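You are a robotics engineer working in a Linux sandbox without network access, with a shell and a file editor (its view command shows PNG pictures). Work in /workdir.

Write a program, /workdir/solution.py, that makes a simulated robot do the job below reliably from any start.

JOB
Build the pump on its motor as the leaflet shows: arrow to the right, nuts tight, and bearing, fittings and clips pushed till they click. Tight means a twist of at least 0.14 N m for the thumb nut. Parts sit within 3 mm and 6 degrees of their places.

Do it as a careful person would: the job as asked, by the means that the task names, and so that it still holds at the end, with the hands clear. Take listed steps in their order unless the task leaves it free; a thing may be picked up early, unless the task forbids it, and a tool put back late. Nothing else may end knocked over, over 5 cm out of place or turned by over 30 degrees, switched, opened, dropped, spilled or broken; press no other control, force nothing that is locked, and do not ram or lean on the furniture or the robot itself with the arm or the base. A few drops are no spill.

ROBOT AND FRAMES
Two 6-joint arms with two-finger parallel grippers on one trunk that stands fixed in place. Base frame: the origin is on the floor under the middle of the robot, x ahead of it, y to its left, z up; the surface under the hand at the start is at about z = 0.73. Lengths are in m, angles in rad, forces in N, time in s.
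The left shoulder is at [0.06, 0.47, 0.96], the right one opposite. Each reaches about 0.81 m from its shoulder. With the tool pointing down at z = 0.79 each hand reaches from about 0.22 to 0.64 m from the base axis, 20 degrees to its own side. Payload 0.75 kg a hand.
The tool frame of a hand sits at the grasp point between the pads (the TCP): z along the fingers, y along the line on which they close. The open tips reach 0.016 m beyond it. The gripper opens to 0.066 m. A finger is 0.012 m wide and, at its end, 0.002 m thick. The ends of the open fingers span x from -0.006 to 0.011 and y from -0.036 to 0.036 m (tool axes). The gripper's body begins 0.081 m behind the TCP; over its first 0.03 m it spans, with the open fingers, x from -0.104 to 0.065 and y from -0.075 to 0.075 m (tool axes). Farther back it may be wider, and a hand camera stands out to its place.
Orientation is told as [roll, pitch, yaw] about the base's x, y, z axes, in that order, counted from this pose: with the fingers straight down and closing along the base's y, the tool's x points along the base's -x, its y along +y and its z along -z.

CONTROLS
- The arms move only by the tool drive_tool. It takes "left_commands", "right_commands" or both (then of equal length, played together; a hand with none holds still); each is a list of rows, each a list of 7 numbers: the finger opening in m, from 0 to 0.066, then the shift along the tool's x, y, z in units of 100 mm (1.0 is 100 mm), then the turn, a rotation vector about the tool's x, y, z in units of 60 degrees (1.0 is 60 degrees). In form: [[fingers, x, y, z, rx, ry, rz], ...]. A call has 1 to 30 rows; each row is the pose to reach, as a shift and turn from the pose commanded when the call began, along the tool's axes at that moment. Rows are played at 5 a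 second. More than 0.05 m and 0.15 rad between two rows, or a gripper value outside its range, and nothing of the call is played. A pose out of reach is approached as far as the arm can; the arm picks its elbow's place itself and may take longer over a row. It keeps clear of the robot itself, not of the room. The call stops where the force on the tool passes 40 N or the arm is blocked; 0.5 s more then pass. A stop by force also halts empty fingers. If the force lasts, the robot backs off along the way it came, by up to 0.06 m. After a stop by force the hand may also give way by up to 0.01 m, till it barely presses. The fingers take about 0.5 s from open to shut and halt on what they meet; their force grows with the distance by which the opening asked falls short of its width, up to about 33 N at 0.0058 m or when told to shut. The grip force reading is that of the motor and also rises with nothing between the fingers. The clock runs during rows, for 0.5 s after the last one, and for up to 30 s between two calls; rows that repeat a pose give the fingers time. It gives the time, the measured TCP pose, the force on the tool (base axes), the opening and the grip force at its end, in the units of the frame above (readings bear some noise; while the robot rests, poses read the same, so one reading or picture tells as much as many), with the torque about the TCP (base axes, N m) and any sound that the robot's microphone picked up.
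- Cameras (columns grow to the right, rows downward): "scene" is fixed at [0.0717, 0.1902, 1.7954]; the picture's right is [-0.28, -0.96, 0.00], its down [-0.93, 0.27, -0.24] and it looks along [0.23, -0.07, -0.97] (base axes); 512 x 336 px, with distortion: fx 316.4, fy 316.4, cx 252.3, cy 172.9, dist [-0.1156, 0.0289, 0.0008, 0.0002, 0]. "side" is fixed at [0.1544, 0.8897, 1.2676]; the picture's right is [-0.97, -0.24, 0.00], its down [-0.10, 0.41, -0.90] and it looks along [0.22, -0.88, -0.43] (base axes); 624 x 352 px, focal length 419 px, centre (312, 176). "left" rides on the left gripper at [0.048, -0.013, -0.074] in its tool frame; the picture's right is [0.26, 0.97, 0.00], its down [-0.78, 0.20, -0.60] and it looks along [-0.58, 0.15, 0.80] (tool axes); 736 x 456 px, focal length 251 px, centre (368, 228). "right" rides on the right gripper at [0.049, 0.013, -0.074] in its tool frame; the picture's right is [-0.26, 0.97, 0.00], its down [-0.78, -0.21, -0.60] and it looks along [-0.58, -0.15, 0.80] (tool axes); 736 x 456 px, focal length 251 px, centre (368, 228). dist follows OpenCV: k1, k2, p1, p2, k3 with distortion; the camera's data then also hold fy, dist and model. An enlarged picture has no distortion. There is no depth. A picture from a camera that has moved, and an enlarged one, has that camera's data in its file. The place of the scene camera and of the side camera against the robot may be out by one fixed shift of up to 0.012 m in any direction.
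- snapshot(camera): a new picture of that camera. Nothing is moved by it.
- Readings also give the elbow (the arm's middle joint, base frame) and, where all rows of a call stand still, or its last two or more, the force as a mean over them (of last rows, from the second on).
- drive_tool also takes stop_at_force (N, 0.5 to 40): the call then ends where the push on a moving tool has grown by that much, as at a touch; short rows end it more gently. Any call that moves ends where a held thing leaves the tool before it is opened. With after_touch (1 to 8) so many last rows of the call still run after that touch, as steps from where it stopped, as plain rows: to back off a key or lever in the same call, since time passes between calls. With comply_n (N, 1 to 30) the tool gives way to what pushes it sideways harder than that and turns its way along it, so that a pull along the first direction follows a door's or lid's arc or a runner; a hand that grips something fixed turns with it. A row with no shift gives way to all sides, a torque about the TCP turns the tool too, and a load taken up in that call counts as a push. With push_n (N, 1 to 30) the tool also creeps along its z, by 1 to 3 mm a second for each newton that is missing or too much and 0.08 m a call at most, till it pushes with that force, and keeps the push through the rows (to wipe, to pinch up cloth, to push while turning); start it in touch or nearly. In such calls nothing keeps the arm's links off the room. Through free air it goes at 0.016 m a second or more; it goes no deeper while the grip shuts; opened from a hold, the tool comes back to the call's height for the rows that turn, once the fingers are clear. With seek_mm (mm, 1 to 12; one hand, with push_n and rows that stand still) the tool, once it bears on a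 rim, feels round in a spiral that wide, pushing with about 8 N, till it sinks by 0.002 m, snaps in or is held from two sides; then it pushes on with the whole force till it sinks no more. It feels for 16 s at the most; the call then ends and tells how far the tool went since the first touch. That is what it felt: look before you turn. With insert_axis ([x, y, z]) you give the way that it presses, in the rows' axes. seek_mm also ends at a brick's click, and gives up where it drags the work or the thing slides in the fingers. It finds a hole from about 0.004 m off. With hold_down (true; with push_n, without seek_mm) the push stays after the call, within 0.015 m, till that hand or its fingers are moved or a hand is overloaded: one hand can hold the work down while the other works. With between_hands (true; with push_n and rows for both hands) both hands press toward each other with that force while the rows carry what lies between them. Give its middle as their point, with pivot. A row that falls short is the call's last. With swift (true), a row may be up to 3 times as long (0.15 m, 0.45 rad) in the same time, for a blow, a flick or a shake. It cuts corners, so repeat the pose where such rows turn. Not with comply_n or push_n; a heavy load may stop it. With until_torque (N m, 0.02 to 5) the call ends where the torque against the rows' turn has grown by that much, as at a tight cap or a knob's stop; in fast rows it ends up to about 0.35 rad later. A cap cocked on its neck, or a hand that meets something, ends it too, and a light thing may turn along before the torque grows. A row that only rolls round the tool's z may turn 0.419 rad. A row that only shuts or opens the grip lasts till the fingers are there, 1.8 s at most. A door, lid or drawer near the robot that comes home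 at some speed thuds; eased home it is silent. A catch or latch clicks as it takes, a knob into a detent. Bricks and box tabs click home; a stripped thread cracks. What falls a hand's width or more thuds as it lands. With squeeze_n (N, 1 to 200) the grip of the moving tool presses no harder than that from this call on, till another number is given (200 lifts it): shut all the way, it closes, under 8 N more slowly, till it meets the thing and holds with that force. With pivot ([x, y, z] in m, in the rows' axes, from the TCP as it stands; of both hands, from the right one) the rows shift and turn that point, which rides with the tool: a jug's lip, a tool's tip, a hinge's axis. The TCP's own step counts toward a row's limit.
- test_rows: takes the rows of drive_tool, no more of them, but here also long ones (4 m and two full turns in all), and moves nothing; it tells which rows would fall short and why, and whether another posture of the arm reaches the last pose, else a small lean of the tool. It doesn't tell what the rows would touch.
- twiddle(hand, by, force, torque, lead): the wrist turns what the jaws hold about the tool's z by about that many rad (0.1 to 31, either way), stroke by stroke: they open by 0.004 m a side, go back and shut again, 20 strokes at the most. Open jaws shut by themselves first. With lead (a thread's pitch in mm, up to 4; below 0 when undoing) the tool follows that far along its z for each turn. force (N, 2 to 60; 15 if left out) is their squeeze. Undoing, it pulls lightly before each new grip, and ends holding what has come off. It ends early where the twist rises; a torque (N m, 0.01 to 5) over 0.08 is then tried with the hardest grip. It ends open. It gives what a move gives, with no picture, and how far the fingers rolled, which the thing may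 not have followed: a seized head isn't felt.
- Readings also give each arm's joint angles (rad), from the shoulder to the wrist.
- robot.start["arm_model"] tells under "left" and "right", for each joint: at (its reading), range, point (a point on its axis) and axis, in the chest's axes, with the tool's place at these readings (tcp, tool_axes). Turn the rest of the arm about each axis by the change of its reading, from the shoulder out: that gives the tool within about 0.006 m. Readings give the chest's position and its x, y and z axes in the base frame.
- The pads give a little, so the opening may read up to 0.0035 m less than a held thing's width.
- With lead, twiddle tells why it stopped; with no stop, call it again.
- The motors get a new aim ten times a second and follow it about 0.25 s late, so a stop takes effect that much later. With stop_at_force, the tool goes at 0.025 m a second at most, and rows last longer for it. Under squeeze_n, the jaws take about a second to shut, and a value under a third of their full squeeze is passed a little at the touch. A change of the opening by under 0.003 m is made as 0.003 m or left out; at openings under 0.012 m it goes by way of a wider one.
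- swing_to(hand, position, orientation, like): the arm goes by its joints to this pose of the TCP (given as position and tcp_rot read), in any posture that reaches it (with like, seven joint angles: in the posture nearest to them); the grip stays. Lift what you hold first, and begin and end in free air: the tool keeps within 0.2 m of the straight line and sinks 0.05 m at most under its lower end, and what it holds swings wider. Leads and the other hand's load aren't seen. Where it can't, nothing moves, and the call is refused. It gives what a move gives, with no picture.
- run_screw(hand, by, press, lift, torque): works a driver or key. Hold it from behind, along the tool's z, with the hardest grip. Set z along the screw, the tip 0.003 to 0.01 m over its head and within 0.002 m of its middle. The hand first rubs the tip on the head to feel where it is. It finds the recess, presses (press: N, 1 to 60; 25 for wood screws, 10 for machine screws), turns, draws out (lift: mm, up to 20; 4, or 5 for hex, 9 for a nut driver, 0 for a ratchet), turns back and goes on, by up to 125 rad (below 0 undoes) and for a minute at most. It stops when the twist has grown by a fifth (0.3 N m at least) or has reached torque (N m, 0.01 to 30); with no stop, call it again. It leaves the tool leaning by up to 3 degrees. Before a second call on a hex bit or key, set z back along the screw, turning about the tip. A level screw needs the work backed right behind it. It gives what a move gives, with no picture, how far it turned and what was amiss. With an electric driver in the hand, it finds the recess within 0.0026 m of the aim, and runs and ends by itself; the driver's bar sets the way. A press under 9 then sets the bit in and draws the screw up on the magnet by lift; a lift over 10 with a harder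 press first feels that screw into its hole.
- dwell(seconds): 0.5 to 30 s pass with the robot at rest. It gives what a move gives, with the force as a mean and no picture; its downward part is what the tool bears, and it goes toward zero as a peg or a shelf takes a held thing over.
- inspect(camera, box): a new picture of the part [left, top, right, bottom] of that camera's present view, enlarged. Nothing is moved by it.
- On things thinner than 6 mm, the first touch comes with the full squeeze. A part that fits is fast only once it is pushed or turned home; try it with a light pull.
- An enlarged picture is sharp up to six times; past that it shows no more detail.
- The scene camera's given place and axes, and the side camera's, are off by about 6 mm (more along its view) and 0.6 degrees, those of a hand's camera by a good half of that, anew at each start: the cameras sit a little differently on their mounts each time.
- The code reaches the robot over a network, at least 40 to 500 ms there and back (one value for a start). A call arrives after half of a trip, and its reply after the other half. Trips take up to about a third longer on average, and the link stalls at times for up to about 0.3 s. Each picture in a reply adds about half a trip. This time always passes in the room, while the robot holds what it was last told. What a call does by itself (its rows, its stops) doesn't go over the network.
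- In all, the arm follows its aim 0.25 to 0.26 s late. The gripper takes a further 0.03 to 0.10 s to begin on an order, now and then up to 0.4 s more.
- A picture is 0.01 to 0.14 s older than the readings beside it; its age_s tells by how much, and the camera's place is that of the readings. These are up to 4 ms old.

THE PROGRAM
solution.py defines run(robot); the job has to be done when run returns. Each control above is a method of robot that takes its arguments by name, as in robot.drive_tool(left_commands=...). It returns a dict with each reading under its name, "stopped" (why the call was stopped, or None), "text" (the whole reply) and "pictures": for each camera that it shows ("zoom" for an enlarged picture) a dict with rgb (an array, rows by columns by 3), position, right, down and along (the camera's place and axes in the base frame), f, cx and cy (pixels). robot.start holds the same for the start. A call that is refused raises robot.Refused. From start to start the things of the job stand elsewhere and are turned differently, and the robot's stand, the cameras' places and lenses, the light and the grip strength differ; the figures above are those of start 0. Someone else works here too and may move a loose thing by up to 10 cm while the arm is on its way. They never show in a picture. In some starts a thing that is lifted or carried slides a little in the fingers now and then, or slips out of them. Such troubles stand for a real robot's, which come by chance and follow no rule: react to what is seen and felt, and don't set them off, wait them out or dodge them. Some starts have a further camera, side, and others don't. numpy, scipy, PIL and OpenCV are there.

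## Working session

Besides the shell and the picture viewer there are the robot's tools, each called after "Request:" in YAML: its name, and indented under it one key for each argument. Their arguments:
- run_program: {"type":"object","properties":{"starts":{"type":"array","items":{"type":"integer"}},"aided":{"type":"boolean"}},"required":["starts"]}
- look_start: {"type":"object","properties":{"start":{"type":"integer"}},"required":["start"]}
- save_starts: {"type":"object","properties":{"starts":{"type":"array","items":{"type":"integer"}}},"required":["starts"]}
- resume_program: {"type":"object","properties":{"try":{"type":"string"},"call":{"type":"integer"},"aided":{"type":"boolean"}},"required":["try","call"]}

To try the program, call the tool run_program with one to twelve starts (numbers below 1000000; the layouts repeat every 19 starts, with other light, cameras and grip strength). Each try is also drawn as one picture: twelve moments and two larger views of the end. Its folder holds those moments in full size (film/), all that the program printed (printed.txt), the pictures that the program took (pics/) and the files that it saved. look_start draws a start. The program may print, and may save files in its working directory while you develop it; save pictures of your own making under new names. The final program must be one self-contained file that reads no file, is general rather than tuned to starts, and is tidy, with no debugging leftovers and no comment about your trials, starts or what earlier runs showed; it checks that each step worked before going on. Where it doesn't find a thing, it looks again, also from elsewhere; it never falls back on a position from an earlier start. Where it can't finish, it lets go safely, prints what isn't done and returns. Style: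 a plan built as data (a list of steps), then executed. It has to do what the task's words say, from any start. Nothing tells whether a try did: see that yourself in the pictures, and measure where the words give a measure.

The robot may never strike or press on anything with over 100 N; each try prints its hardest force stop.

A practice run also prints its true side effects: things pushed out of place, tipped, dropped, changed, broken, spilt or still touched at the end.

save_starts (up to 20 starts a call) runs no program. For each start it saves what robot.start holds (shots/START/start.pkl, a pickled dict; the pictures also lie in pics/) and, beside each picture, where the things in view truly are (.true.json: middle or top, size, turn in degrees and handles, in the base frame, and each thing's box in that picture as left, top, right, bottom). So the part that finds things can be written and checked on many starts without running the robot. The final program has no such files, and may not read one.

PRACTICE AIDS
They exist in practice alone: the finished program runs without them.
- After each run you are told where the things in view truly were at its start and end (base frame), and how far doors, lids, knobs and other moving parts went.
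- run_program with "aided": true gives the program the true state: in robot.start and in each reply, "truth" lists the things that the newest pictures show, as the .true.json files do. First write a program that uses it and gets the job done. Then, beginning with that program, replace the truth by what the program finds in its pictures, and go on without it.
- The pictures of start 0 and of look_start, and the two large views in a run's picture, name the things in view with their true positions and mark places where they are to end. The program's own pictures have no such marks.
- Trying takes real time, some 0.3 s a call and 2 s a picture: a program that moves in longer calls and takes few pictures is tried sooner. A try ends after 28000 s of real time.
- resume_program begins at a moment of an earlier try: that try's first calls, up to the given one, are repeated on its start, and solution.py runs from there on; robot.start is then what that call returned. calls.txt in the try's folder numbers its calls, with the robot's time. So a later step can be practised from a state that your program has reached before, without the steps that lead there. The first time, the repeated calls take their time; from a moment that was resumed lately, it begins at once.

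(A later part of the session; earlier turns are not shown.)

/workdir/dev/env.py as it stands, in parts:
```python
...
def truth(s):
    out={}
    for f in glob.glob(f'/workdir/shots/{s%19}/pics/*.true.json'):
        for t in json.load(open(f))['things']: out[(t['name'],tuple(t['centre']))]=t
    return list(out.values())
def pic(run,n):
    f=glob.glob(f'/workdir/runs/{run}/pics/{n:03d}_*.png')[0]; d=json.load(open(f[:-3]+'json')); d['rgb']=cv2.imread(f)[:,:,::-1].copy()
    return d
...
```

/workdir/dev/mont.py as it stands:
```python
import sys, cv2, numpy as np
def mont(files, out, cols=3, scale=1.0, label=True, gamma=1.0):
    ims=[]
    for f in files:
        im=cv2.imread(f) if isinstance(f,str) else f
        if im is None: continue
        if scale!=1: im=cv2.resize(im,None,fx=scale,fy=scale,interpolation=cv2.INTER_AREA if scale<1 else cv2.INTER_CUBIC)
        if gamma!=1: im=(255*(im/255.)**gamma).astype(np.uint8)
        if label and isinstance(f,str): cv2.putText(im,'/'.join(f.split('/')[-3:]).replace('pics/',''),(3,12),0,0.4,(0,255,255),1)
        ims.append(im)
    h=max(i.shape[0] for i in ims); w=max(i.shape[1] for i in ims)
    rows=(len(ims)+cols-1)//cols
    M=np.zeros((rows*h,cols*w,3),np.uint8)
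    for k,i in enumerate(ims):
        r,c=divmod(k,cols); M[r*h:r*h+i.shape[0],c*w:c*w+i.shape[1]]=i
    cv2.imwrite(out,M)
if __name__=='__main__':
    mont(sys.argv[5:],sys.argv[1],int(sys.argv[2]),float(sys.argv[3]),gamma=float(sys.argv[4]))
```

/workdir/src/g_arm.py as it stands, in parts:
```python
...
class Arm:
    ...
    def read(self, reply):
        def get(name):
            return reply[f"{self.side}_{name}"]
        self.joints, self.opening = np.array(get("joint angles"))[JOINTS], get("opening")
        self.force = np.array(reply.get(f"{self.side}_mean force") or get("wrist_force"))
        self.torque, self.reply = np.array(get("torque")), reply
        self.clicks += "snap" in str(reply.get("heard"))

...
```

```bash
cd /workdir; cat src/l_join.py; cat dev/x_a.py dev/x_full.py dev/x_t.py
```

```text
# ---------------------------------------------------------------- joining parts

CHECK_LOOKS = [(0, 0.6, 0.17), (0.7, 0.5, 0.17), (-0.7, 0.5, 0.17)]
PUSHES = (7, 12, 16, 20, 24, 28, 32)


class Step:
    """A part of the pump: how it is joined, its seat on its parent, over what length it slides in and with what
    play (all in mm), and by how many degrees it may be turned in its seat."""

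    def __init__(self, name, kind, joint, parent, seat, entry, play, axes=None, turned=(0,)):
        self.name, self.kind, self.joint, self.parent = name, kind, joint, parent
        self.seats = [frame(axes, np.multiply(seat, MM)) @ turn(angle * DEG * Z) for angle in turned]
        self.entry, self.play = entry * MM, play * MM


class Joint:
    """The work on a part that is laid into its seat. Poses are in the motor's frame; every part goes in against
    its own z."""

    short = 0.0

    def __init__(self, shop, step):
        self.shop, self.eyes, self.step, self.kind = shop, shop.eyes, step, step.kind
        self.places = (self.eyes.built[step.parent].pose if step.parent else np.eye(4)) @ np.array(step.seats)
        self.seat = self.place = self.places[0]
        self.lead = max(step.entry + 0.015, (STUD_TOP + 0.01 - self.seat[2, 3]) * self.seat[2, 2])
        self.arm = min(shop.arms, key=lambda arm: norm((arm.tool() - self.world())[:3, 3]))
        self.inside = step.name in self.eyes.built

    def world(self, distance=0.0, aside=(0, 0)):
        """The part's pose so far before its seat, in the base frame."""
        return self.shop.errors.motor() @ self.seat @ shift(*aside, distance)

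    def tool(self, distance, aside=(0, 0)):
        return self.world(distance, aside) @ inv(self.arm.held.pose)

    def miss(self):
        """The step from the seat to the held part, in the seat's axes."""
        return gap(self.kind.twin(inv(self.world()) @ self.arm.tool() @ self.arm.held.pose, np.eye(4)), np.eye(4))

    def look(self):
        """Sees the held part and the pump in one picture; gives the miss."""
        arm = self.arm
        view = self.eyes.pump_top(arm, self.kind, inv(self.shop.errors.motor()) @ arm.tool() @ arm.held.pose)
        if not self.eyes.see_load(arm, view) and (self.kind.squash or not self.inside):
            raise Setback(f"the {self.step.name} can't be made out in the fingers")
        self.eyes.see_pump(arm, view, guide=self.step.parent)
        log("   J", (self.miss() * KK).round(1), "F", arm.force.round(), tr(self.shop, self.kind.name.split()[-1], .83))
        return self.miss()

    def work(self):
        """Goes through the step, from wherever it has got to."""
        if not self.inside:
            self.bring()
            with self.shop.bench.attempt(self.tool(self.short)):
                self.enter()
        if self.arm.held:
            self.drive()
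            self.release()
        self.finish()

    def recover(self):
        arm = self.shop.holder()
        if arm and self.inside:
            if arm.has_lost() or arm.held.unseen:
                self.release()
        else:
            self.shop.regain()
            if arm and arm is self.arm and arm.held and norm(self.miss()[:3]) < self.lead - 0.005:
                arm.glide(self.tool(self.lead), 0.005, free=False)

    def fetch(self):
        self.arm, pose = self.shop.fetch(self.kind, self.places @ shift(z=self.short), self.world()[:3, 2] * self.lead)
        self.place = min(self.places, key=lambda place: norm(gap(self.kind.twin(place, pose), pose)[3:]))
        self.seat = self.kind.twin(self.place, pose)

    def bring(self):
        """Takes the part to where its way in begins, turned as suits the hand."""
        self.fetch()
        self.shop.go(self.arm, self.tool(self.lead))
        for _ in range(4):
            if norm(self.look()[:2]) < 0.003:
                return
            self.arm.glide(self.tool(self.lead))
        raise Setback(f"the {self.step.name} can't be held over its place")

    def line_up(self, aside):
        for _ in range(4):
            self.arm.friction.doubt()
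            self.arm.glide(self.tool(self.step.entry + 0.005, aside), 0.006)
            miss = self.look()
            if norm(miss[:2] - aside) < 1.3 * self.step.play and norm(miss[3:]) < self.step.play / self.kind.radius:
                return

    def enter(self, depth=0.003):
        """Tries the part in its seat's mouth, against the last miss and a little to one side, till it goes in."""
        step, trim = self.step, np.zeros(2)
        for aside in [np.zeros(2)] * 3 + list(circle(1.2 * step.play, 5)[[0, 2, 4, 1, 3]]):
            self.line_up(aside)
            for beyond in (0.002, 0.005):
                self.arm.glide(self.tool(step.entry - depth - beyond, aside + trim), 0.003, free=False)
                miss = self.look()
                if miss[2] + 0.5 * self.kind.radius * norm(miss[3:5]) < step.entry - depth:
                    self.inside = True
                    return
            self.sound(miss[2] - step.entry)
            trim = np.clip(trim + 0.6 * (aside - miss[:2]), -0.003, 0.003)
        raise Setback(f"the {step.name} doesn't go in")

    def sound(self, height):
        """The part stands on the seat's rim, which tells how far from the camera it truly is."""
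        arm, held = self.arm, self.arm.held
        ray = unit(held.pose[:3, 3] - arm.camera[:3, 3])
        slope = ray @ held.pose[:3, 2]
        if abs(height) < 0.0025 and not self.kind.is_plate:
            held.pose = held.anchor = moved(held.pose, -0.7 * height * slope / (slope ** 2 + 0.1) * ray)

    def lean(self, force):
        """Pushes on the held part, with the hand as it has to stand for the seat."""
        arm = self.arm
        stopped = arm.press(-force * self.world()[:3, 2], (arm.tool() @ arm.held.pose)[:3, 3], self.tool(self.miss()[2]))
        bends(arm)
        return stopped

    def drive(self):
        """Slides the part on to its seat."""
        if self.miss()[2] > 0.02:
            self.arm.glide(self.tool(0.011), 0.006, free=False)
            self.look()
        self.arm.glide(self.tool(-0.001), 0.003, free=False)
        for force in (3, 6):
            if self.look()[2] < 0.0015:
                break
            self.lean(force)

    def release(self):
        arm = self.arm
        arm.ease()
        self.shop.let_go(arm)
        self.eyes.list_part(self.step.name, Thing(self.kind, self.place))
        arm.glide(raised(arm.tool(), 0.03))

    def check(self):
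        """Lists the part where it is seen, from elsewhere if need be; gives its distance from the seat."""
        name = self.step.name
        for arm, look in [(self.arm, None), *((arm, look) for look in CHECK_LOOKS for arm in self.shop.arms)]:
            if look:
                self.shop.look_at(arm, self.world()[:3, 3], *look)
            seen = self.eyes.see_built(arm, name, self.step.parent)
            if seen is not None:
                miss = gap(inv(self.place) @ seen, np.eye(4))
                log("   CHECK", name, miss * KK)
                step = (*np.clip(miss[:2], -0.0008, 0.0008), miss[2] * (miss[2] > 0.0015), 0, 0, miss[5])
                self.eyes.list_part(name, Thing(self.kind, self.place @ moved(np.eye(4), step)))
                return miss[2]
        self.eyes.list_part(name, None)
        self.inside = False
        self.shop.search_pump(self.kind)
        raise Setback(f"the {name} isn't seen in its place")

    def push(self, forces, done=lambda: False):
        """Pushes the part on with the fingertips, harder and harder."""
        shop, motor = self.shop, self.shop.errors.motor
        choice = Place(shop.bench, shop.arms, self.kind, [motor() @ self.eyes.built[self.step.name].pose],
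                       0.02 * self.world()[:3, 2], PICK_PLAY, grasps=self.kind.pushes).choice()
        if choice is None:
            raise Setback(f"no hand can push the {self.step.name}")
        arm, grasp, pose = choice[0], choice[1], inv(motor()) @ choice[2]
        self.arm = arm
        log("   PUSH", arm.side, grasp.lean / DEG, grasp.width)

        def tool(distance):
            return motor() @ pose @ shift(z=distance) @ inv(grasp.pose)

        def look():
            self.eyes.see_pump(arm, self.eyes.pump_top(arm, self.kind, pose), guide=self.step.parent)
            return apply(inv(motor() @ pose) @ arm.tool(), grasp.tip) - apply(inv(grasp.pose), grasp.tip)
        arm.grip(grasp.width + PICK_PLAY)
        shop.go(arm, tool(self.lead))
        miss = look()
        for distance in (0.003, 0.001, 0.001, 0.001):
            arm.friction.doubt()
            arm.glide(tool(distance), 0.006)
            miss = look()
            log("   tip", miss * 1000)
            if norm(miss[:2]) < 0.0012 and miss[2] < 0.004:
                break
        arm.grip(grasp.width)
        arm.glide(tool(-0.005), 0.002, free=False)
        miss = look()
        for force in forces:
            arm.press(-force * self.world()[:3, 2], apply(arm.tool(), grasp.tip), tool(miss[2]))
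            log("   read", (apply(inv(motor() @ pose) @ arm.tool(), grasp.tip) - apply(inv(grasp.pose), grasp.tip)) * 1000)
            if done() or arm.reply["stopped"]:
                break
            miss = look()
            log("   pushed", force, arm.force, miss * 1000); bends(arm)
            if norm(miss[:2]) > 0.005:
                break
        arm.ease()
        arm.grip(grasp.width + PICK_PLAY)
        arm.glide(tool(0.025))

    def finish(self):
        if self.check() > 0.002:
            self.push((4, 8, 14))
            if self.check() > 0.0025:
                raise Setback(f"the {self.step.name} stands proud of its seat")


class Pressing(Joint):
    """A snug part with no room for the fingers beside it: it is set into its bore and pushed home from above."""

    short, loose = 0.003, False

    def drive(self):
        self.loose = True

    def finish(self):
        if self.loose:
            self.check()
            self.push((4, 8))
            self.loose = False
        super().finish()


class Draping(Joint):
    """The fingertips reach below the soft sheet, so it is let go a little above its seat."""

    short = 0.005

    def drive(self):
        self.arm.glide(self.tool(self.step.entry - 0.018), 0.004, free=False)
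        self.look()
        for _ in range(3):
            hold = self.arm.held.pose
            short = max(0.007 - apply(inv(hold), TIP)[2] + 0.005 * abs(hold[0, 2]), 0) + 0.002
            self.arm.glide(self.tool(short), 0.005, free=False)
            if self.look()[2] < short + 0.002:
                break


class Clicking(Joint):
    """A part that is pushed till it is heard to click."""

    clicks = np.inf

    def heard(self):
        return sum(arm.clicks for arm in self.shop.arms)

    def clicked(self):
        return self.heard() > self.clicks

    def enter(self, depth=0.003):
        self.clicks = self.heard()
        super().enter(depth)

    def drive(self):
        """Leans harder and harder on the part, till it clicks or the fingers slide on it."""
        arm = self.arm
        arm.glide(self.tool(-0.001), 0.003, free=False)
        limit = arm.tool()[:3, 3] @ self.world()[:3, 2] - max(self.look()[2], 0) - 0.006
        for force in PUSHES:
            if self.clicked() or self.lean(force) or self.clicked() or arm.tool()[:3, 3] @ self.world()[:3, 2] < limit:
                break
            self.look()

    def finish(self):
        self.check()
        if not self.clicked():
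            self.push(PUSHES, self.clicked)
            self.check()
        if not self.clicked():
            raise Setback(f"the {self.step.name} doesn't click")
def do(w,steps,tries=6):
    for step in steps:
        log('STEP',step.name); j=step.joint(w,step)
        try: w.persist(j.work,j.recover,tries)
        except Setback as e: log('FAILED',e); return
        zoom(w,'done'); save(w,step.name.replace(' ','_'))
    return True
def begin(robot):
    w=Workshop(Proxy(robot)); w.persist(w.calibrate); w.persist(w.survey); check_things(w.bench.things); save(w,'survey'); return w
def other_views(w,arm,point,tag,looks=((0,.9,.17),(.7,.8,.17),(-.6,.7,.18)),r=.045,own=True):
    o=w.arms[arm is w.arms[0]]; V=[]
    pts=point+np.array([(x,y,z) for x in(-1,1) for y in(-1,1) for z in(-1,1)])*r*.6
    if own: v=arm.look(pts,.003); V.append(pack(v.placed(inv(w.errors.motor())@arm.tool()@v.pose)))
    for yaw,lean,d in looks:
        axes=leaning(heading(point-o.linkage.shoulder)+yaw*o.outward,lean); ray=axes@o.camera[:3,:3]@unit([0,-.42,1])
        try: travel(w.bench,o,within_reach(o,frame(axes,point-ray*d-axes@o.camera[:3,3])))
        except Setback as e: log(e); continue
        v=o.look(pts,.003); V.append(pack(v.placed(inv(w.errors.motor())@o.tool()@v.pose)))
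    pickle.dump((V,arm.held and inv(w.errors.motor())@arm.tool()@arm.held.pose),open(f'views_{tag}.pkl','wb')); w.park(o)
def run(robot):
    w=begin(robot); do(w,PLAN,6); w.persist(w.stand_down,patience=3); zoom(w,'end')
def run(robot):
    w,_=restore(Proxy(robot),'/workdir/runs/046_start23/state_setback2.pkl')
    log(list(w.eyes.built),[t.kind.name for t in w.bench.things])
    do(w,PLAN[2:3],6); w.persist(w.stand_down,patience=3); zoom(w,'end')
```

```bash
cd /workdir; cat dev/o.sh; cat dev/ed.py; cat dev/env.py; grep -n 'STEP thumb nut 1' runs/050_start23/out.txt; sed -n '/STEP thumb nut 1/,$p' runs/050_start23/out.txt | cut -c1-200 | head -90
```

```text
#!/bin/bash
# o.sh RUN [pattern to keep]
cut -c1-${W:-170} /workdir/runs/$1*/out.txt | grep -v '^\[[0-9]* [0-9]*s\] \(load\|sight\|  *\[\|patch\|scan\|zoom\|fingers\|spot\|ok \|[a-z_]* [0-9]* s=\)' | grep -v "${X:-want}" | sed 's/  */ /g'
def sub(f,a,b):
    f='/workdir/src/'+f if '/' not in f else f
    s=open(f).read(); assert s.count(a)==1,(f,a,s.count(a)); open(f,'w').write(s.replace(a,b))
def between(f,a,b,new):
    f='/workdir/src/'+f if '/' not in f else f
    s=open(f).read(); i=s.index(a); j=s.index(b,i+1) if b else len(s); open(f,'w').write(s[:i]+new+s[j:])
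import glob,sys,pickle,os,json,time
for _f in sorted(glob.glob('/workdir/src/*.py')):
    exec(compile(open(_f).read(),_f,'exec'),globals())
np.set_printoptions(precision=3,suppress=True,linewidth=170)
sys.path.insert(0,'/workdir/dev')
from mont import mont
def draw(view,items,gamma=0.7,blockers=None):
    im=(255*(view.rgb[:,:,::-1]/255.)**gamma).astype(np.uint8).copy()
    for shape,pose in items:
        t=Trace(shape,pose,view,blockers).search(3)
        if not len(t.points): continue
        m,w=t.misses(pose,1.5)
        for p,ww in zip(t.pixels,w):
            cv2.circle(im,(int(p[0]*16),int(p[1]*16)),20,(0,255,0) if ww>0.3 else (255,0,255),-1,cv2.LINE_AA,4)
    return im
def loadlog(n):
    d=glob.glob(f'/workdir/runs/{n:03d}_*')[0]
    return pickle.load(open(d+'/log.pkl','rb'))
def zooms(log): return [r['pictures']['zoom'] for n,k,r in log if n=='inspect']
def fitparams(build,params,free,views,poses,cov,iters=4,reach=(12,8,5,3,3),blockers=None,sig=2.0):
    """joint fit of shape parameters and one pose per view"""
    params=dict(params); p0=dict(params); pri=list(poses); poses=list(poses); hold=np.linalg.inv(cov)
    for R in reach:
        sh=build(**params); alts=[build(**{**params,k:params[k]+1e-3}) for k in free]
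        n=len(free); N=n+6*len(views)
        data=[]
        for v,P in zip(views,poses):
            t=Trace(sh,P,v,blockers,spacing=3).search(R); eye=apply(inv(P),v.pose[:3,3])
            base=sh.outline(eye)[0]
            D=np.array([(a.outline(eye)[0][t.index]-t.points)/1e-3 if len(a.outline(eye)[0])==len(base) else 0*t.points for a in alts]).reshape(n,len(t.index),3)
            data.append((t,t.points.copy(),D))
        dp=np.zeros(n)
        for scale in np.geomspace(.6*R,max(.25*R,.8),6):
            H=np.zeros((N,N)); g=np.zeros(N); H[:n,:n]+=np.eye(n)/sig**2; g[:n]+=np.array([p0[k]-params[k] for k in free]-dp)/sig**2
            for i,(t,pts,D) in enumerate(data):
                t.points=pts+np.tensordot(dp,D,1); P=poses[i]
                m,w=t.misses(P,scale); J=t.jacobian(P); Jp=np.einsum('ij,kij->ik',J[:,:3]@P[:3,:3],D)
                A=np.zeros((len(m),N)); A[:,:n]=Jp; A[:,n+6*i:n+6*i+6]=J
                H+=(A.T*w)@A/scale**2; g+=(A.T*w)@m/scale**2
                s=slice(n+6*i,n+6*i+6); H[s,s]+=hold; g[s]+=hold@gap(pri[i],P)
            d=np.linalg.solve(H,g); dp+=d[:n]
            poses=[moved(P,d[n+6*i:n+6*i+6]) for i,P in enumerate(poses)]
        for k,x in zip(free,dp): params[k]+=x
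    sd=np.sqrt(np.diag(np.linalg.inv(H))[:n])
    print(', '.join(f'{k}={params[k]:.2f}({s:.2f})' for k,s in zip(free,sd)))
    return params,poses
def fitgen(items,p,free,sig,reach=(12,8,5,3,3),blockers=None,verbose=True):
    """items(p)->[(shape,pose,view)]; numeric fit of the named parameters"""
    p=dict(p); p0=dict(p); s=np.array([sig.get(k,2.) if isinstance(sig,dict) else sig for k in free])
    for R in reach:
        base=items(p); alts=[items({**p,k:p[k]+1e-3}) for k in free]; data=[]
        for i,(sh,P,v) in enumerate(base):
            t=Trace(sh,P,v,blockers,spacing=3).search(R)
            if not len(t.points): continue
            J=np.zeros((len(t.points),len(free))); n0=len(sh.outline(apply(inv(P),v.pose[:3,3]))[0])
            for j,a in enumerate(alts):
                sh2,P2,v2=a[i]; o=sh2.outline(apply(inv(P2),v2.pose[:3,3]))[0]
                if len(o)==n0: J[:,j]=((v2.project(apply(P2,o[t.index]))[0]-t.pixels)*t.normals).sum(1)/1e-3
            data.append((t,P,J,t.offsets.copy()))
        dp=np.zeros(len(free))
        for scale in np.geomspace(.6*R,max(.25*R,.8),7):
            H=np.diag(1/s**2); g=(np.array([p0[k]-p[k] for k in free])-dp)/s**2; W=[]
            for t,P,J,o in data:
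                t.offsets=o-(J@dp)[:,None]; m,w=t.misses(P,scale); H=H+(J.T*w)@J/scale**2; g=g+(J.T*w)@m/scale**2; W.append(w.mean())
            dp+=np.linalg.solve(H,g)
        for k,x in zip(free,dp): p[k]+=x
    sd=np.sqrt(np.diag(np.linalg.inv(H)))
    if verbose: print(', '.join(f'{k}={p[k]:.2f}({x:.2f})' for k,x in zip(free,sd)),'| support',np.round(W,2))
    return p
def P6(p,n): return frame(rot(np.array([p[n+k] for k in 'abc'])*DEG),np.array([p[n+k] for k in 'xyz'])*MM)
def scatter(xs,ys,title='',size=(310,230),cols=None,lines=False):
    im=np.full((size[1],size[0],3),255,np.uint8); xs=np.asarray(xs,float); ys=np.asarray(ys,float)
    x0,x1,y0,y1=xs.min(),xs.max()+1e-9,ys.min(),ys.max()+1e-9
    P=lambda x,y:(int(10+(x-x0)/(x1-x0)*(size[0]-20)),int(size[1]-10-(y-y0)/(y1-y0)*(size[1]-35)))
    cv2.line(im,P(0,y0),P(0,y1),(200,200,200)); cv2.line(im,P(x0,0),P(x1,0),(200,200,200))
    for k,(x,y) in enumerate(zip(xs,ys)):
        cv2.circle(im,P(x,y),2,cols[k] if cols is not None else (0,0,0),-1)
        if lines and k: cv2.line(im,P(xs[k-1],ys[k-1]),P(x,y),(150,150,150))
    cv2.putText(im,f'{title} x[{x0:.1f},{x1:.1f}] y[{y0:.1f},{y1:.1f}]',(3,12),0,.38,(0,0,180),1); cv2.rectangle(im,(0,0),size,(0,0,0))
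    return im
def note(*a): pass
def keep_scan(*a): pass
log=print
def bends(*a): pass
def tr(*a): return []
KK=np.array([1000]*3+[57.3]*3)
def unpack(p):
    v=object.__new__(View); v.__dict__.update(rgb=cv2.imdecode(p[0],1),f=p[1],centre=p[2],pose=p[3],size=np.array([736,456]),cache={}); return v
def truth(s):
    out={}
    for f in glob.glob(f'/workdir/shots/{s%19}/pics/*.true.json'):
        for t in json.load(open(f))['things']: out[(t['name'],tuple(t['centre']))]=t
    return list(out.values())
def pic(run,n):
    f=glob.glob(f'/workdir/runs/{run}/pics/{n:03d}_*.png')[0]; d=json.load(open(f[:-3]+'json')); d['rgb']=cv2.imread(f)[:,:,::-1].copy()
    return d
KN={k.name:k for k in KINDS}
def trace_move(*a): pass
def state(path):
    class R: pass
    d=pickle.load(open(path,'rb')); r=R(); r.start=d['start']; w=Workshop(r); T=lambda t:t and Thing(KN[t[0]],t[1],t[2])
    w.errors.__dict__.update(d['E']); w.bench.things=[T(t) for t in d['things']]; w.bench.nearest=d.get('nearest',.25); w.eyes.built={k:T(t) for k,t in d['built'].items()}; w.eyes.rebuild()
    if d['leaflet']: w.bench.furnish(Shape().solid(d['leaflet'][0]/MM))
    for a,x in zip(w.arms,d['arms']): a.friction.__dict__.update(x['fr']); a.aim,a.jaws,a.camera,a.held=x['aim'],x['jaws'],x['camera'],T(x['held'])
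    return w
def on_pump(w,run,n,shape=None):
    """view posed in the motor frame"""
    v=View(pic(run,n)); M=w.errors.motor()
    f=locate(shape or w.eyes.pump,[v],[moved(M,(0,0,0,*t)) for t in tilts(4*DEG)],spread(.03,5*DEG),.04,tries=6)
    return v.placed(inv(f.pose)@v.pose),f.support
def setback(w,e): print('SETBACK',e)
743:[558 797s] STEP thumb nut 1
[558 797s] STEP thumb nut 1
[558 797s] LEG thumb nut right 38 True 0.54 [ 605.51 -125.1   736.95] 0.0
[562 804s] scan 377 [ 4.39  0.18 -0.32]
[562 804s] patch [ 719.06 -148.3   738.  ] 210 [-0.09  0.13] []
[562 804s] patch [613.24 -39.39 738.  ] 181 [ 0.53 -0.15] ['cartridge', 'cartridge', 'cartridge']
[563 805s]      [('cartridge', 0.12), ('cartridge', 0.17), ('cartridge', 0.12)]
[563 805s] cartridge 378 s=0.23 z=0.9 n=69 [595.13 -38.57 734.73]
[563 805s] patch [617.46   1.77 738.  ] 48 [-0.09  0.2 ] []
[564 806s] sight 379 s=0.60 z=0.8 n=151 [ 603.9  -125.92  730.5 ]
[566 808s] sight 380 s=0.54 z=0.5 n=160 [ 602.65 -126.08  729.9 ]
[566 808s]    miss [13.99 -1.99 16.34]
[568 810s] sight 381 s=0.42 z=0.9 n=162 [ 601.67 -125.93  730.61]
[568 810s]    miss [-0.82  1.53 -1.24]
[570 811s] sight 382 s=0.43 z=1.1 n=165 [ 602.2  -126.12  730.98]
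[570 811s]    miss [2.88 0.27 1.13]
[572 813s] sight 383 s=0.41 z=0.5 n=163 [ 601.77 -125.9   730.43]
[572 813s]    miss [-0.26  1.99 -1.32]
[573 814s]    grip 0.0184 33.2
[575 817s] load 384 s=0.44 z=0.8 n=127 [ 6.59  0.45 20.53]
[575 817s]    held [-0.1  -1.58 -0.11  0.22  1.39 -0.17] [-0.38  0.45 -1.43  0.02  1.25 -0.02]
[577 824s] load 385 s=0.57 z=0.4 n=92 [ 6.7   0.38 20.55]
[577 824s] sight 386 s=0.71 z=2.9 n=386 [514.38   2.2  732.81]
[577 824s]    J [-0.4  0.  24.9  0.1  0.8  0. ] F [ 1.  0. -0.] [([0.534, 0.025, 0.921], 10.0, 2)]
[579 826s] load 387 s=0.55 z=0.5 n=93 [ 6.7   0.38 20.55]
[579 826s] sight 388 s=0.71 z=4.0 n=424 [513.88   1.05 730.51]
[579 826s]    J [ 1.2 -0.1 15.7 -0.1  0.4 -0. ] F [ 3.  2. -0.] [([0.533, 0.025, 0.911], 9.0, 2)]
[581 829s] load 389 s=0.54 z=0.4 n=95 [ 6.69  0.4  20.55]
[581 829s] sight 390 s=0.69 z=2.4 n=432 [514.74   2.18 734.01]
[581 829s]    J [-0.9 -0.2 13.4  0.3 -0.1  0. ] F [-2. -3. -1.] [([0.535, 0.024, 0.909], 9.0, 1)]
[583 831s] load 391 s=0.54 z=0.5 n=95 [ 6.71  0.39 20.53]
[583 831s] sight 392 s=0.63 z=2.5 n=446 [513.07   1.4  733.05]
[583 831s]    J [-0.2 -1.1  9.3 -0.7  0.1 -0. ] F [-2. -2.  1.] [([0.533, 0.025, 0.905], 9.0, 2)]
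[585 834s] load 393 s=0.49 z=1.4 n=92 [ 7.03  0.38 20.32]
[585 834s] sight 394 s=0.65 z=2.0 n=445 [514.94   0.86 732.23]
[585 834s]    J [-0.3 -2.   8.6  2.4  0.2 -0. ] F [3. 3. 4.] [([0.534, 0.026, 0.905], 9.0, 2)]
[587 836s] load 395 s=0.50 z=0.2 n=97 [ 7.2   0.4  19.93]
[587 836s] sight 396 s=0.60 z=2.5 n=486 [513.64   2.16 732.73]
[587 836s]    J [ 2.7  1.  10.8  0.1 -0.3 -0. ] F [-0. -0. -2.] [([0.53, 0.024, 0.907], 10.0, 1)]
[589 838s] load 397 s=0.50 z=0.4 n=94 [ 7.24  0.37 19.92]
[589 838s] sight 398 s=0.64 z=2.2 n=454 [514.55   1.38 732.51]
[589 838s]    J [ 1.1  1.1 12.6  0.  -0.1  0. ] F [-0.  1. -1.] [([0.532, 0.024, 0.909], 9.0, 1)]
[591 841s] load 399 s=0.53 z=0.4 n=95 [ 7.22  0.35 19.92]
[591 841s] sight 400 s=0.70 z=2.6 n=402 [515.26   1.8  733.34]
[591 841s]    J [-1.3 -0.7 18.9 -0.2  0.4  0. ] F [ 0. -1. -1.] [([0.535, 0.025, 0.915], 9.0, 1)]
[593 843s] load 401 s=0.50 z=0.3 n=94 [ 7.23  0.39 19.93]
[593 843s] sight 402 s=0.69 z=2.7 n=407 [513.68   1.05 731.36]
[593 843s]    J [-0.6 -0.5 17.  -0.2  0.1  0. ] F [-0. -0.  0.] [([0.534, 0.025, 0.913], 9.0, 1)]
[595 846s] load 403 s=0.51 z=0.4 n=94 [ 7.25  0.38 19.93]
[595 846s] sight 404 s=0.61 z=2.1 n=459 [514.72   1.72 733.03]
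[595 846s]    J [-0.5 -0.6  9.  -0.9  0.1  0. ] F [0. 1. 2.] [([0.534, 0.025, 0.905], 9.0, 1)]
[597 848s] load 405 s=0.55 z=0.3 n=96 [ 7.21  0.37 19.92]
[597 848s] sight 406 s=0.60 z=1.9 n=464 [514.3    1.47 732.57]
[597 848s]    J [-0.4 -0.3  8.9 -0.5  0.1  0. ] F [-2. -2.  1.] [([0.534, 0.025, 0.905], 9.0, 1)]
[599 850s] load 407 s=0.53 z=0.3 n=96 [ 7.31  0.35 19.81]
[599 850s] sight 408 s=0.69 z=1.9 n=400 [514.88   1.35 733.32]
[599 850s]    J [-0.3 -0.3 17.8 -0.   0.2  0. ] F [-3. -2. -1.] [([0.534, 0.025, 0.914], 10.0, 1)]
[601 853s] load 409 s=0.52 z=1.0 n=93 [ 7.48  0.35 19.58]
[601 853s] sight 410 s=0.61 z=2.2 n=466 [513.68   2.08 733.23]
[601 853s]    J [-0.6 -0.5  8.8  1.8  0.2 -0. ] F [0. 0. 2.] [([0.534, 0.025, 0.905], 9.0, 2)]
[603 855s] load 411 s=0.44 z=0.7 n=96 [ 7.34  0.43 19.6 ]
[603 855s] sight 412 s=0.57 z=2.0 n=459 [514.26   0.79 732.05]
[603 855s]    J [-1.6 -1.6  8.8 -2.3  0.1  0. ] F [0. 1. 6.] [([0.535, 0.025, 0.905], 9.0, 1)]
[605 857s] load 413 s=0.52 z=0.6 n=99 [ 7.71  0.4  19.35]
[605 857s] sight 414 s=0.57 z=1.9 n=485 [513.8    1.49 732.24]
[605 857s]    J [-1.3  2.8  9.7  1.8  0.2 -0. ] F [-1. -0.  0.] [([0.534, 0.022, 0.906], 9.0, 2)]
[607 860s] load 415 s=0.55 z=0.8 n=99 [ 7.75  0.41 19.28]
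[607 860s] sight 416 s=0.61 z=2.1 n=450 [514.48   1.81 733.47]
[607 860s]    J [ 2.9  0.1 13.3  0.7 -0.4  0. ] F [-2. -1. -1.] [([0.531, 0.026, 0.91], 10.0, 1)]
[609 862s] load 417 s=0.46 z=0.5 n=97 [ 7.71  0.46 19.42]
[609 862s] sight 418 s=0.58 z=1.6 n=437 [514.65   1.01 732.87]
[609 862s]    J [ 0.  -0.9 11.8 -1.3  0.3  0. ] F [ 2.  1. -1.] [([0.534, 0.025, 0.908], 9.0, 1)]
[611 864s] load 419 s=0.53 z=0.8 n=93 [ 7.76  0.39 19.33]
[611 864s] sight 420 s=0.63 z=1.6 n=441 [514.57   1.35 733.2 ]
[611 864s]    J [ 0.5  1.2 13.9  0.9  0.1 -0. ] F [-0.  0. -2.] [([0.533, 0.024, 0.91], 9.0, 1)]
[613 866s] load 421 s=0.50 z=0.9 n=99 [ 7.72  0.47 19.26]
[613 867s] sight 422 s=0.55 z=2.1 n=503 [513.25   1.74 731.86]
[613 867s]    J [ 1.8  0.4  8.6 -0.2 -0.1 -0. ] F [-1. -0.  3.] [([0.532, 0.025, 0.905], 9.0, 1)]
[615 869s] load 423 s=0.53 z=0.9 n=98 [ 7.79  0.4  19.27]
[615 869s] sight 424 s=0.55 z=1.6 n=488 [514.64   1.09 732.46]
[615 869s]    J [ 0.8 -1.2  8.7 -1.   0.4 -0. ] F [2. 1. 1.] [([0.533, 0.026, 0.905], 9.0, 1)]
[617 871s] load 425 s=0.51 z=0.3 n=98 [ 8.02  0.42 18.87]
[617 871s] sight 426 s=0.63 z=1.6 n=412 [514.12   1.67 733.03]
[617 871s]    J [ 0.4  0.4 16.5  0.3 -0.1  0. ] F [ 0. -0. -0.] [([0.533, 0.025, 0.913], 9.0, 1)]
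[619 873s] load 427 s=0.52 z=0.3 n=96 [ 7.99  0.44 18.85]
[619 873s] sight 428 s=0.59 z=1.3 n=448 [514.97   0.75 732.68]
[619 873s]    J [-0.6  1.4 13.1  0.  -0.3  0. ] F [-0.  0. -0.] [([0.534, 0.024, 0.909], 9.0, 1)]
[621 876s] load 429 s=0.49 z=0.3 n=99 [ 8.03  0.45 18.87]
[621 876s] sight 430 s=0.56 z=1.6 n=488 [514.2    0.96 731.99]
[621 876s]    J [-1.5  1.   8.7 -0.6  0.3 -0. ] F [0. 1. 0.] [([0.535, 0.024, 0.905], 9.0, 1)]
[623 878s] load 431 s=0.48 z=0.6 n=102 [ 8.12  0.44 18.86]
```

```bash
cd /workdir; F=runs/050_start23/fits; python3 dev/mont.py dev/m.png 2 0.9 1.0 $F/0381* $F/0384* $F/0387* $F/0388* $F/0391* $F/0392*
```

```text
(no output)
```

View /workdir/dev/m.png

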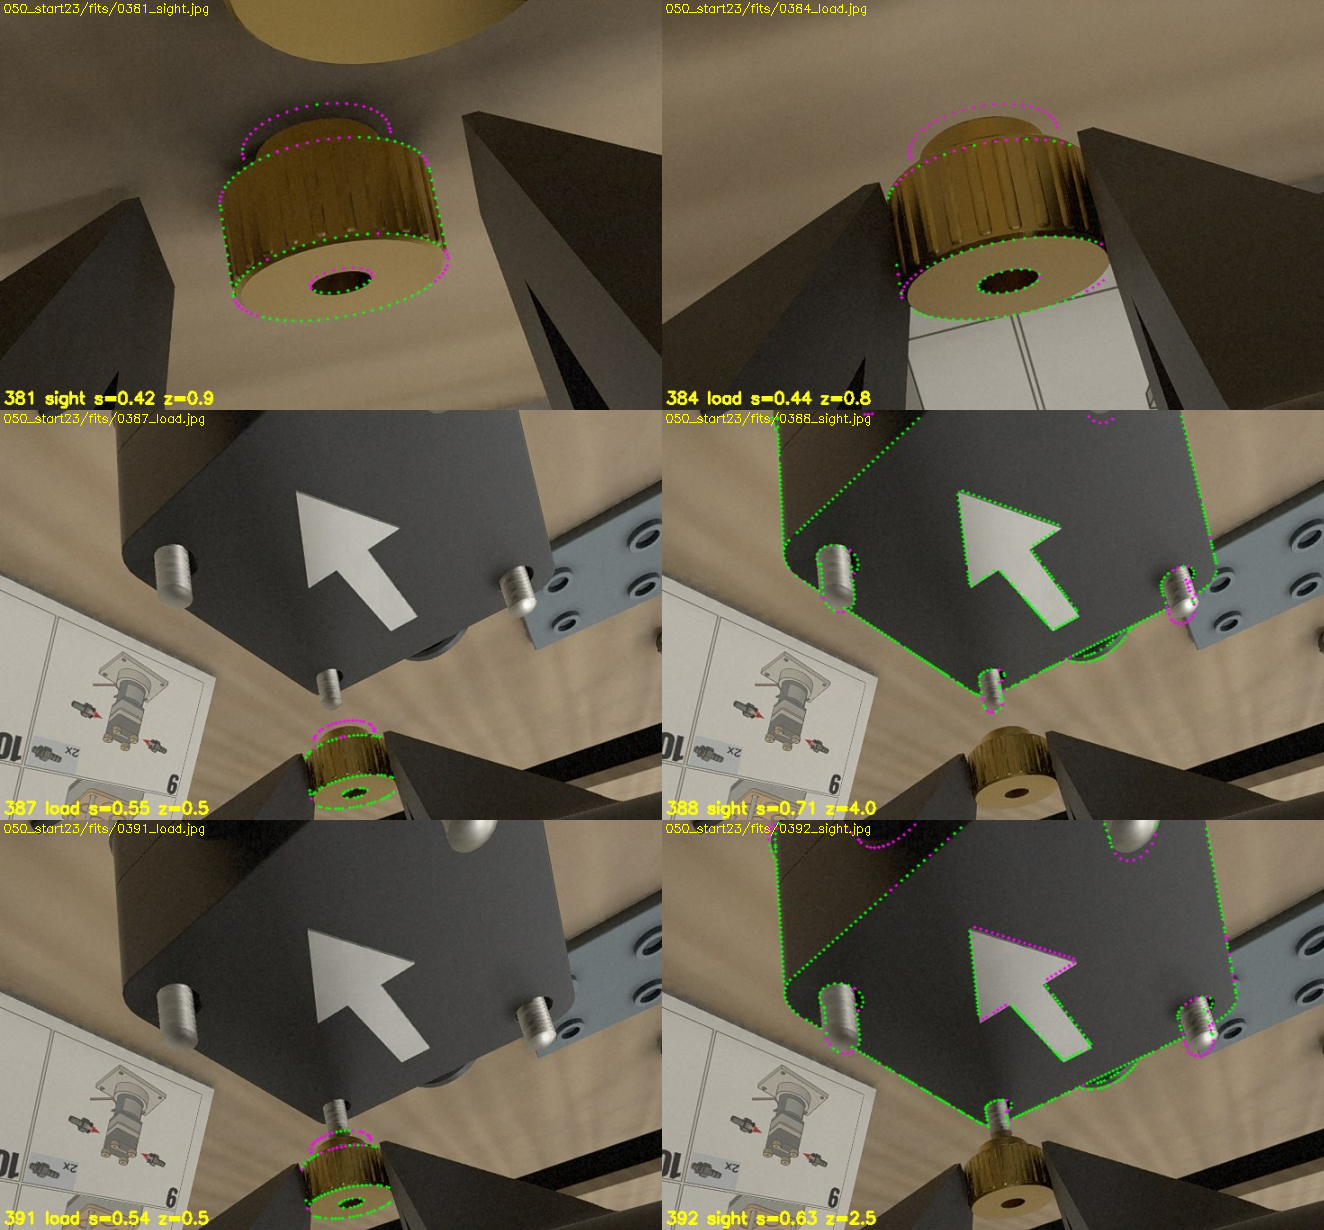

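```bash
cd /workdir; cat dev/t57.py; python3 - <<'E'
exec(open('/workdir/dev/env.py').read())
print([t for t in truth(23) if 'nut' in t['name']][0])
E
ls runs/050_start23/pics | wc -l; grep -n . runs/050_start23/calls.txt | sed -n '560,585p' | cut -c1-160
```

```text
exec(open('/workdir/dev/env.py').read())
import copy
def squeezed(shape,S):
    s=Shape(); s.points=shape.points*S; s.tangents=unit(shape.tangents*S)
    M=np.diag([*S,1]); s.solids=[p@np.linalg.inv(M) for p in shape.solids]; s.hulls=[h*S for h in shape.hulls]
    return s
def go(run,n,side,cam,guess):
    v=View(pic(run,n)); v=v.placed(cam)
    def items(p): return [(squeezed(DIAPHRAGM.shape,np.array([1+p['sx']/100,1+p['sy']/100,1+p['sz']/100])),moved(guess,np.array([p['x']*MM,p['y']*MM,p['z']*MM,p['a']*DEG,p['b']*DEG,p['c']*DEG])),v)]
    return v,items
run=sys.argv[1]; st=pickle.load(open(glob.glob(f'/workdir/runs/{run}/state_bearing_housing.pkl')[0],'rb')); a=st['arms'][int(sys.argv[2])]; cam=a['camera']
lean=float(sys.argv[3]); g=Grasp(Pinch(6*Z,X,58),lean*DEG).pose
ims=[]
for n in map(int,sys.argv[4:]):
    v=View(pic(run,n)).placed(cam)
    f=locate(DIAPHRAGM.shape,[v],[g],spread(.004,3*DEG),.006,fingers(.056)); 
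    v,items=go(run,n,0,cam,f.pose); p=dict(sx=0,sy=0,sz=0,x=0,y=0,z=0,a=0,b=0,c=0)
    print(n,'rigid',f.pose[:3,3]*1000,round(f.support,2))
    p=fitgen(items,p,list('xyzabc')+['sx','sz'],dict(sx=8,sz=5),reach=(20,12,8,5,3,3),blockers=fingers(.056)); sh,P,_=items(p)[0]; print('    ->',P[:3,3]*1000)
    ims.append(draw(v,[(sh,P)],blockers=fingers(.056)))
cv2.imwrite('/workdir/dev/m.png',np.vstack([np.hstack(ims[k:k+2]) for k in range(0,len(ims)//2*2,2)][:2]))
{'name': 'thumb nut', 'centre': [0.555, -0.116, 0.737], 'size': [0.02, 0.02, 0.014], 'yaw': -78.0, 'tilt': 0, 'foot_top_z': [0.73, 0.744]}
774
560:560 797.0 s drive_tool
561:561 798.4 s drive_tool
562:562 798.4 s snapshot
563:563 798.7 s inspect
564:564 799.0 s inspect
565:565 801.6 s drive_tool
566:566 801.7 s inspect
567:567 803.8 s drive_tool
568:568 803.8 s inspect
569:569 805.5 s drive_tool
570:570 805.5 s inspect
571:571 807.2 s drive_tool
572:572 807.2 s inspect
573:573 808.7 s drive_tool
574:574 811.5 s drive_tool
575:575 811.5 s inspect
576:576 818.1 s drive_tool
577:577 818.1 s inspect
578:578 820.5 s drive_tool
579:579 820.6 s inspect
580:580 822.4 s drive_tool
581:581 822.4 s inspect
582:582 825.0 s drive_tool
583:583 825.1 s inspect
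584:584 827.2 s drive_tool
585:585 827.3 s inspect
```

```bash
cd /workdir; cat >> dev/env.py <<'E'
_th={}
def picfor(run,n):
    """number of the picture behind fit n"""
    small=lambda im:cv2.resize(im,(46,28),interpolation=cv2.INTER_AREA).astype(np.float32)
    cache=f'/workdir/runs/{run}/thumbs.pkl'
    if run not in _th:
        if os.path.exists(cache): _th[run]=pickle.load(open(cache,'rb'))
        else:
            _th[run]={int(os.path.basename(f).split('_')[0]):small(255*(cv2.imread(f)/255.)**.7) for f in glob.glob(f'/workdir/runs/{run}/pics/*.png') if 'scene' not in f and 'side' not in f}
            pickle.dump(_th[run],open(cache,'wb'))
    t=small(cv2.imread(glob.glob(f'/workdir/runs/{run}/fits/{n:04d}_*')[0]))
    return min(_th[run],key=lambda k:np.median(np.abs(_th[run][k]-t))+.2*np.abs(_th[run][k]-t).mean())
E
python3 - <<'E'
exec(open('/workdir/dev/env.py').read())
for n in (379,380,381,382,383,384): print(n,picfor('050_start23',n))
E
for r in 050_start31 050_start26 050_start28; do echo $r; sed -n '/STEP thumb nut 1/,/STEP thumb nut 3/p' runs/$r/out.txt | grep -B3 -A3 'grip 0' | cut -c1-120; done
```

```text
379 613
380 615
381 617
382 619
383 621
384 624
050_start31
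[643 1057s]    miss [ 9.09 -1.5  23.02]
[645 1058s] sight 448 s=0.54 z=1.2 n=148 [301.35 -41.84 731.16]
[645 1058s]    miss [-0.92  0.81  0.6 ]
[646 1060s]    grip 0.0184 32.6
[648 1063s] load 449 s=0.52 z=0.5 n=107 [ 3.5  -0.08 23.85]
[648 1063s]    held [ 0.12 -0.95  0.    0.37  0.17 -0.1 ] [-0.84 -0.08  0.61 -0.12 -0.11  0.03]
[651 1074s] load 450 s=0.72 z=0.8 n=95 [ 3.72 -0.1  23.62]
--
[743 1339s]    miss [ 6.59  0.35 23.89]
[745 1341s] sight 472 s=0.53 z=0.6 n=151 [375.99  33.29 730.48]
[745 1341s]    miss [-1.02  0.51 -0.37]
[746 1342s]    grip 0.0184 33.4
[748 1346s] load 473 s=0.56 z=0.3 n=108 [ 3.42 -0.03 22.94]
[748 1346s]    held [ 0.14 -0.57  0.05 -0.14  0.12  0.04] [-0.92 -0.03 -0.3  -0.29 -0.22  0.08]
[751 1359s] load 474 s=0.72 z=0.8 n=103 [ 3.67 -0.06 22.7 ]
050_start26
[506 748s]    miss [ 5.84 -0.07 23.8 ]
[508 749s] sight 335 s=0.65 z=0.8 n=151 [ 454.76 -250.95  729.74]
[508 749s]    miss [ 0.44 -0.29  0.08]
[509 750s]    grip 0.0182 33.4
[511 753s] load 336 s=0.61 z=0.3 n=107 [ 4.97  0.12 23.37]
[511 753s]    held [ 0.19  0.43  0.04  0.03  0.2  -0.01] [ 0.63  0.12  0.13  0.19  0.13 -0.05]
[514 761s] load 337 s=0.71 z=0.9 n=105 [ 5.31  0.13 23.07]
--
[611 1001s]    miss [ 6.78 -0.62 23.41]
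[613 1003s] sight 362 s=0.64 z=0.7 n=147 [ 306.39 -215.66  730.53]
[613 1003s]    miss [ 0.74 -1.34 -0.11]
[614 1004s]    grip 0.0184 32.0
[616 1007s] load 363 s=0.53 z=1.1 n=114 [ 5.32  0.1  22.32]
[616 1007s]    held [ 0.25  1.47 -0.81 -0.06  2.42  0.02] [ 0.98  0.1  -0.92  0.18  2.34 -0.05]
[618 1016s] load 364 s=0.70 z=0.2 n=96 [ 5.37  0.09 22.33]
050_start28
[488 737s]    miss [ 6.7  -1.31 22.87]
[490 739s] sight 316 s=0.66 z=1.0 n=149 [297.61 -62.28 730.97]
[490 739s]    miss [-0.97 -1.25 -0.97]
[491 740s]    grip 0.0182 32.9
[493 743s] load 317 s=0.57 z=0.4 n=113 [ 3.53 -0.21 22.08]
[493 743s]    held [ 0.19  1.03 -0.2   0.03  0.35 -0.  ] [-0.81 -0.21 -1.16 -0.03  0.09  0.01]
[496 756s] load 318 s=0.74 z=0.8 n=89 [ 3.68 -0.21 21.83]
--
[590 984s]    miss [1.58 0.61 1.26]
[592 985s] sight 342 s=0.65 z=0.6 n=153 [355.76  -0.98 730.27]
[592 985s]    miss [-0.01 -0.95 -1.36]
[593 986s]    grip 0.018 33.2
[595 989s] load 343 s=0.61 z=0.3 n=110 [ 4.45 -0.21 21.88]
[595 989s]    held [ 0.13  0.75 -0.01  0.05  0.12 -0.02] [ 0.11 -0.21 -1.36  0.14  0.06 -0.04]
[598 1001s] load 344 s=0.69 z=0.8 n=105 [ 4.68 -0.18 21.7 ]
```

```bash
cd /workdir; python3 - <<'E'
exec(open('/workdir/dev/env.py').read())
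ims=[]
for r,n in (('050_start23',383),('050_start31',448),('050_start26',362),('050_start28',342)):
    k=picfor(r,n); im=pic(r,k)['rgb'][:,:,::-1]; ims.append((255*(im/255.)**.6).astype(np.uint8)); print(r,k)
cv2.imwrite('dev/m.png',np.vstack([np.hstack(ims[:2]),np.hstack(ims[2:])]))
E
```

```text
050_start23 621
050_start31 699
050_start26 667
050_start28 645
```

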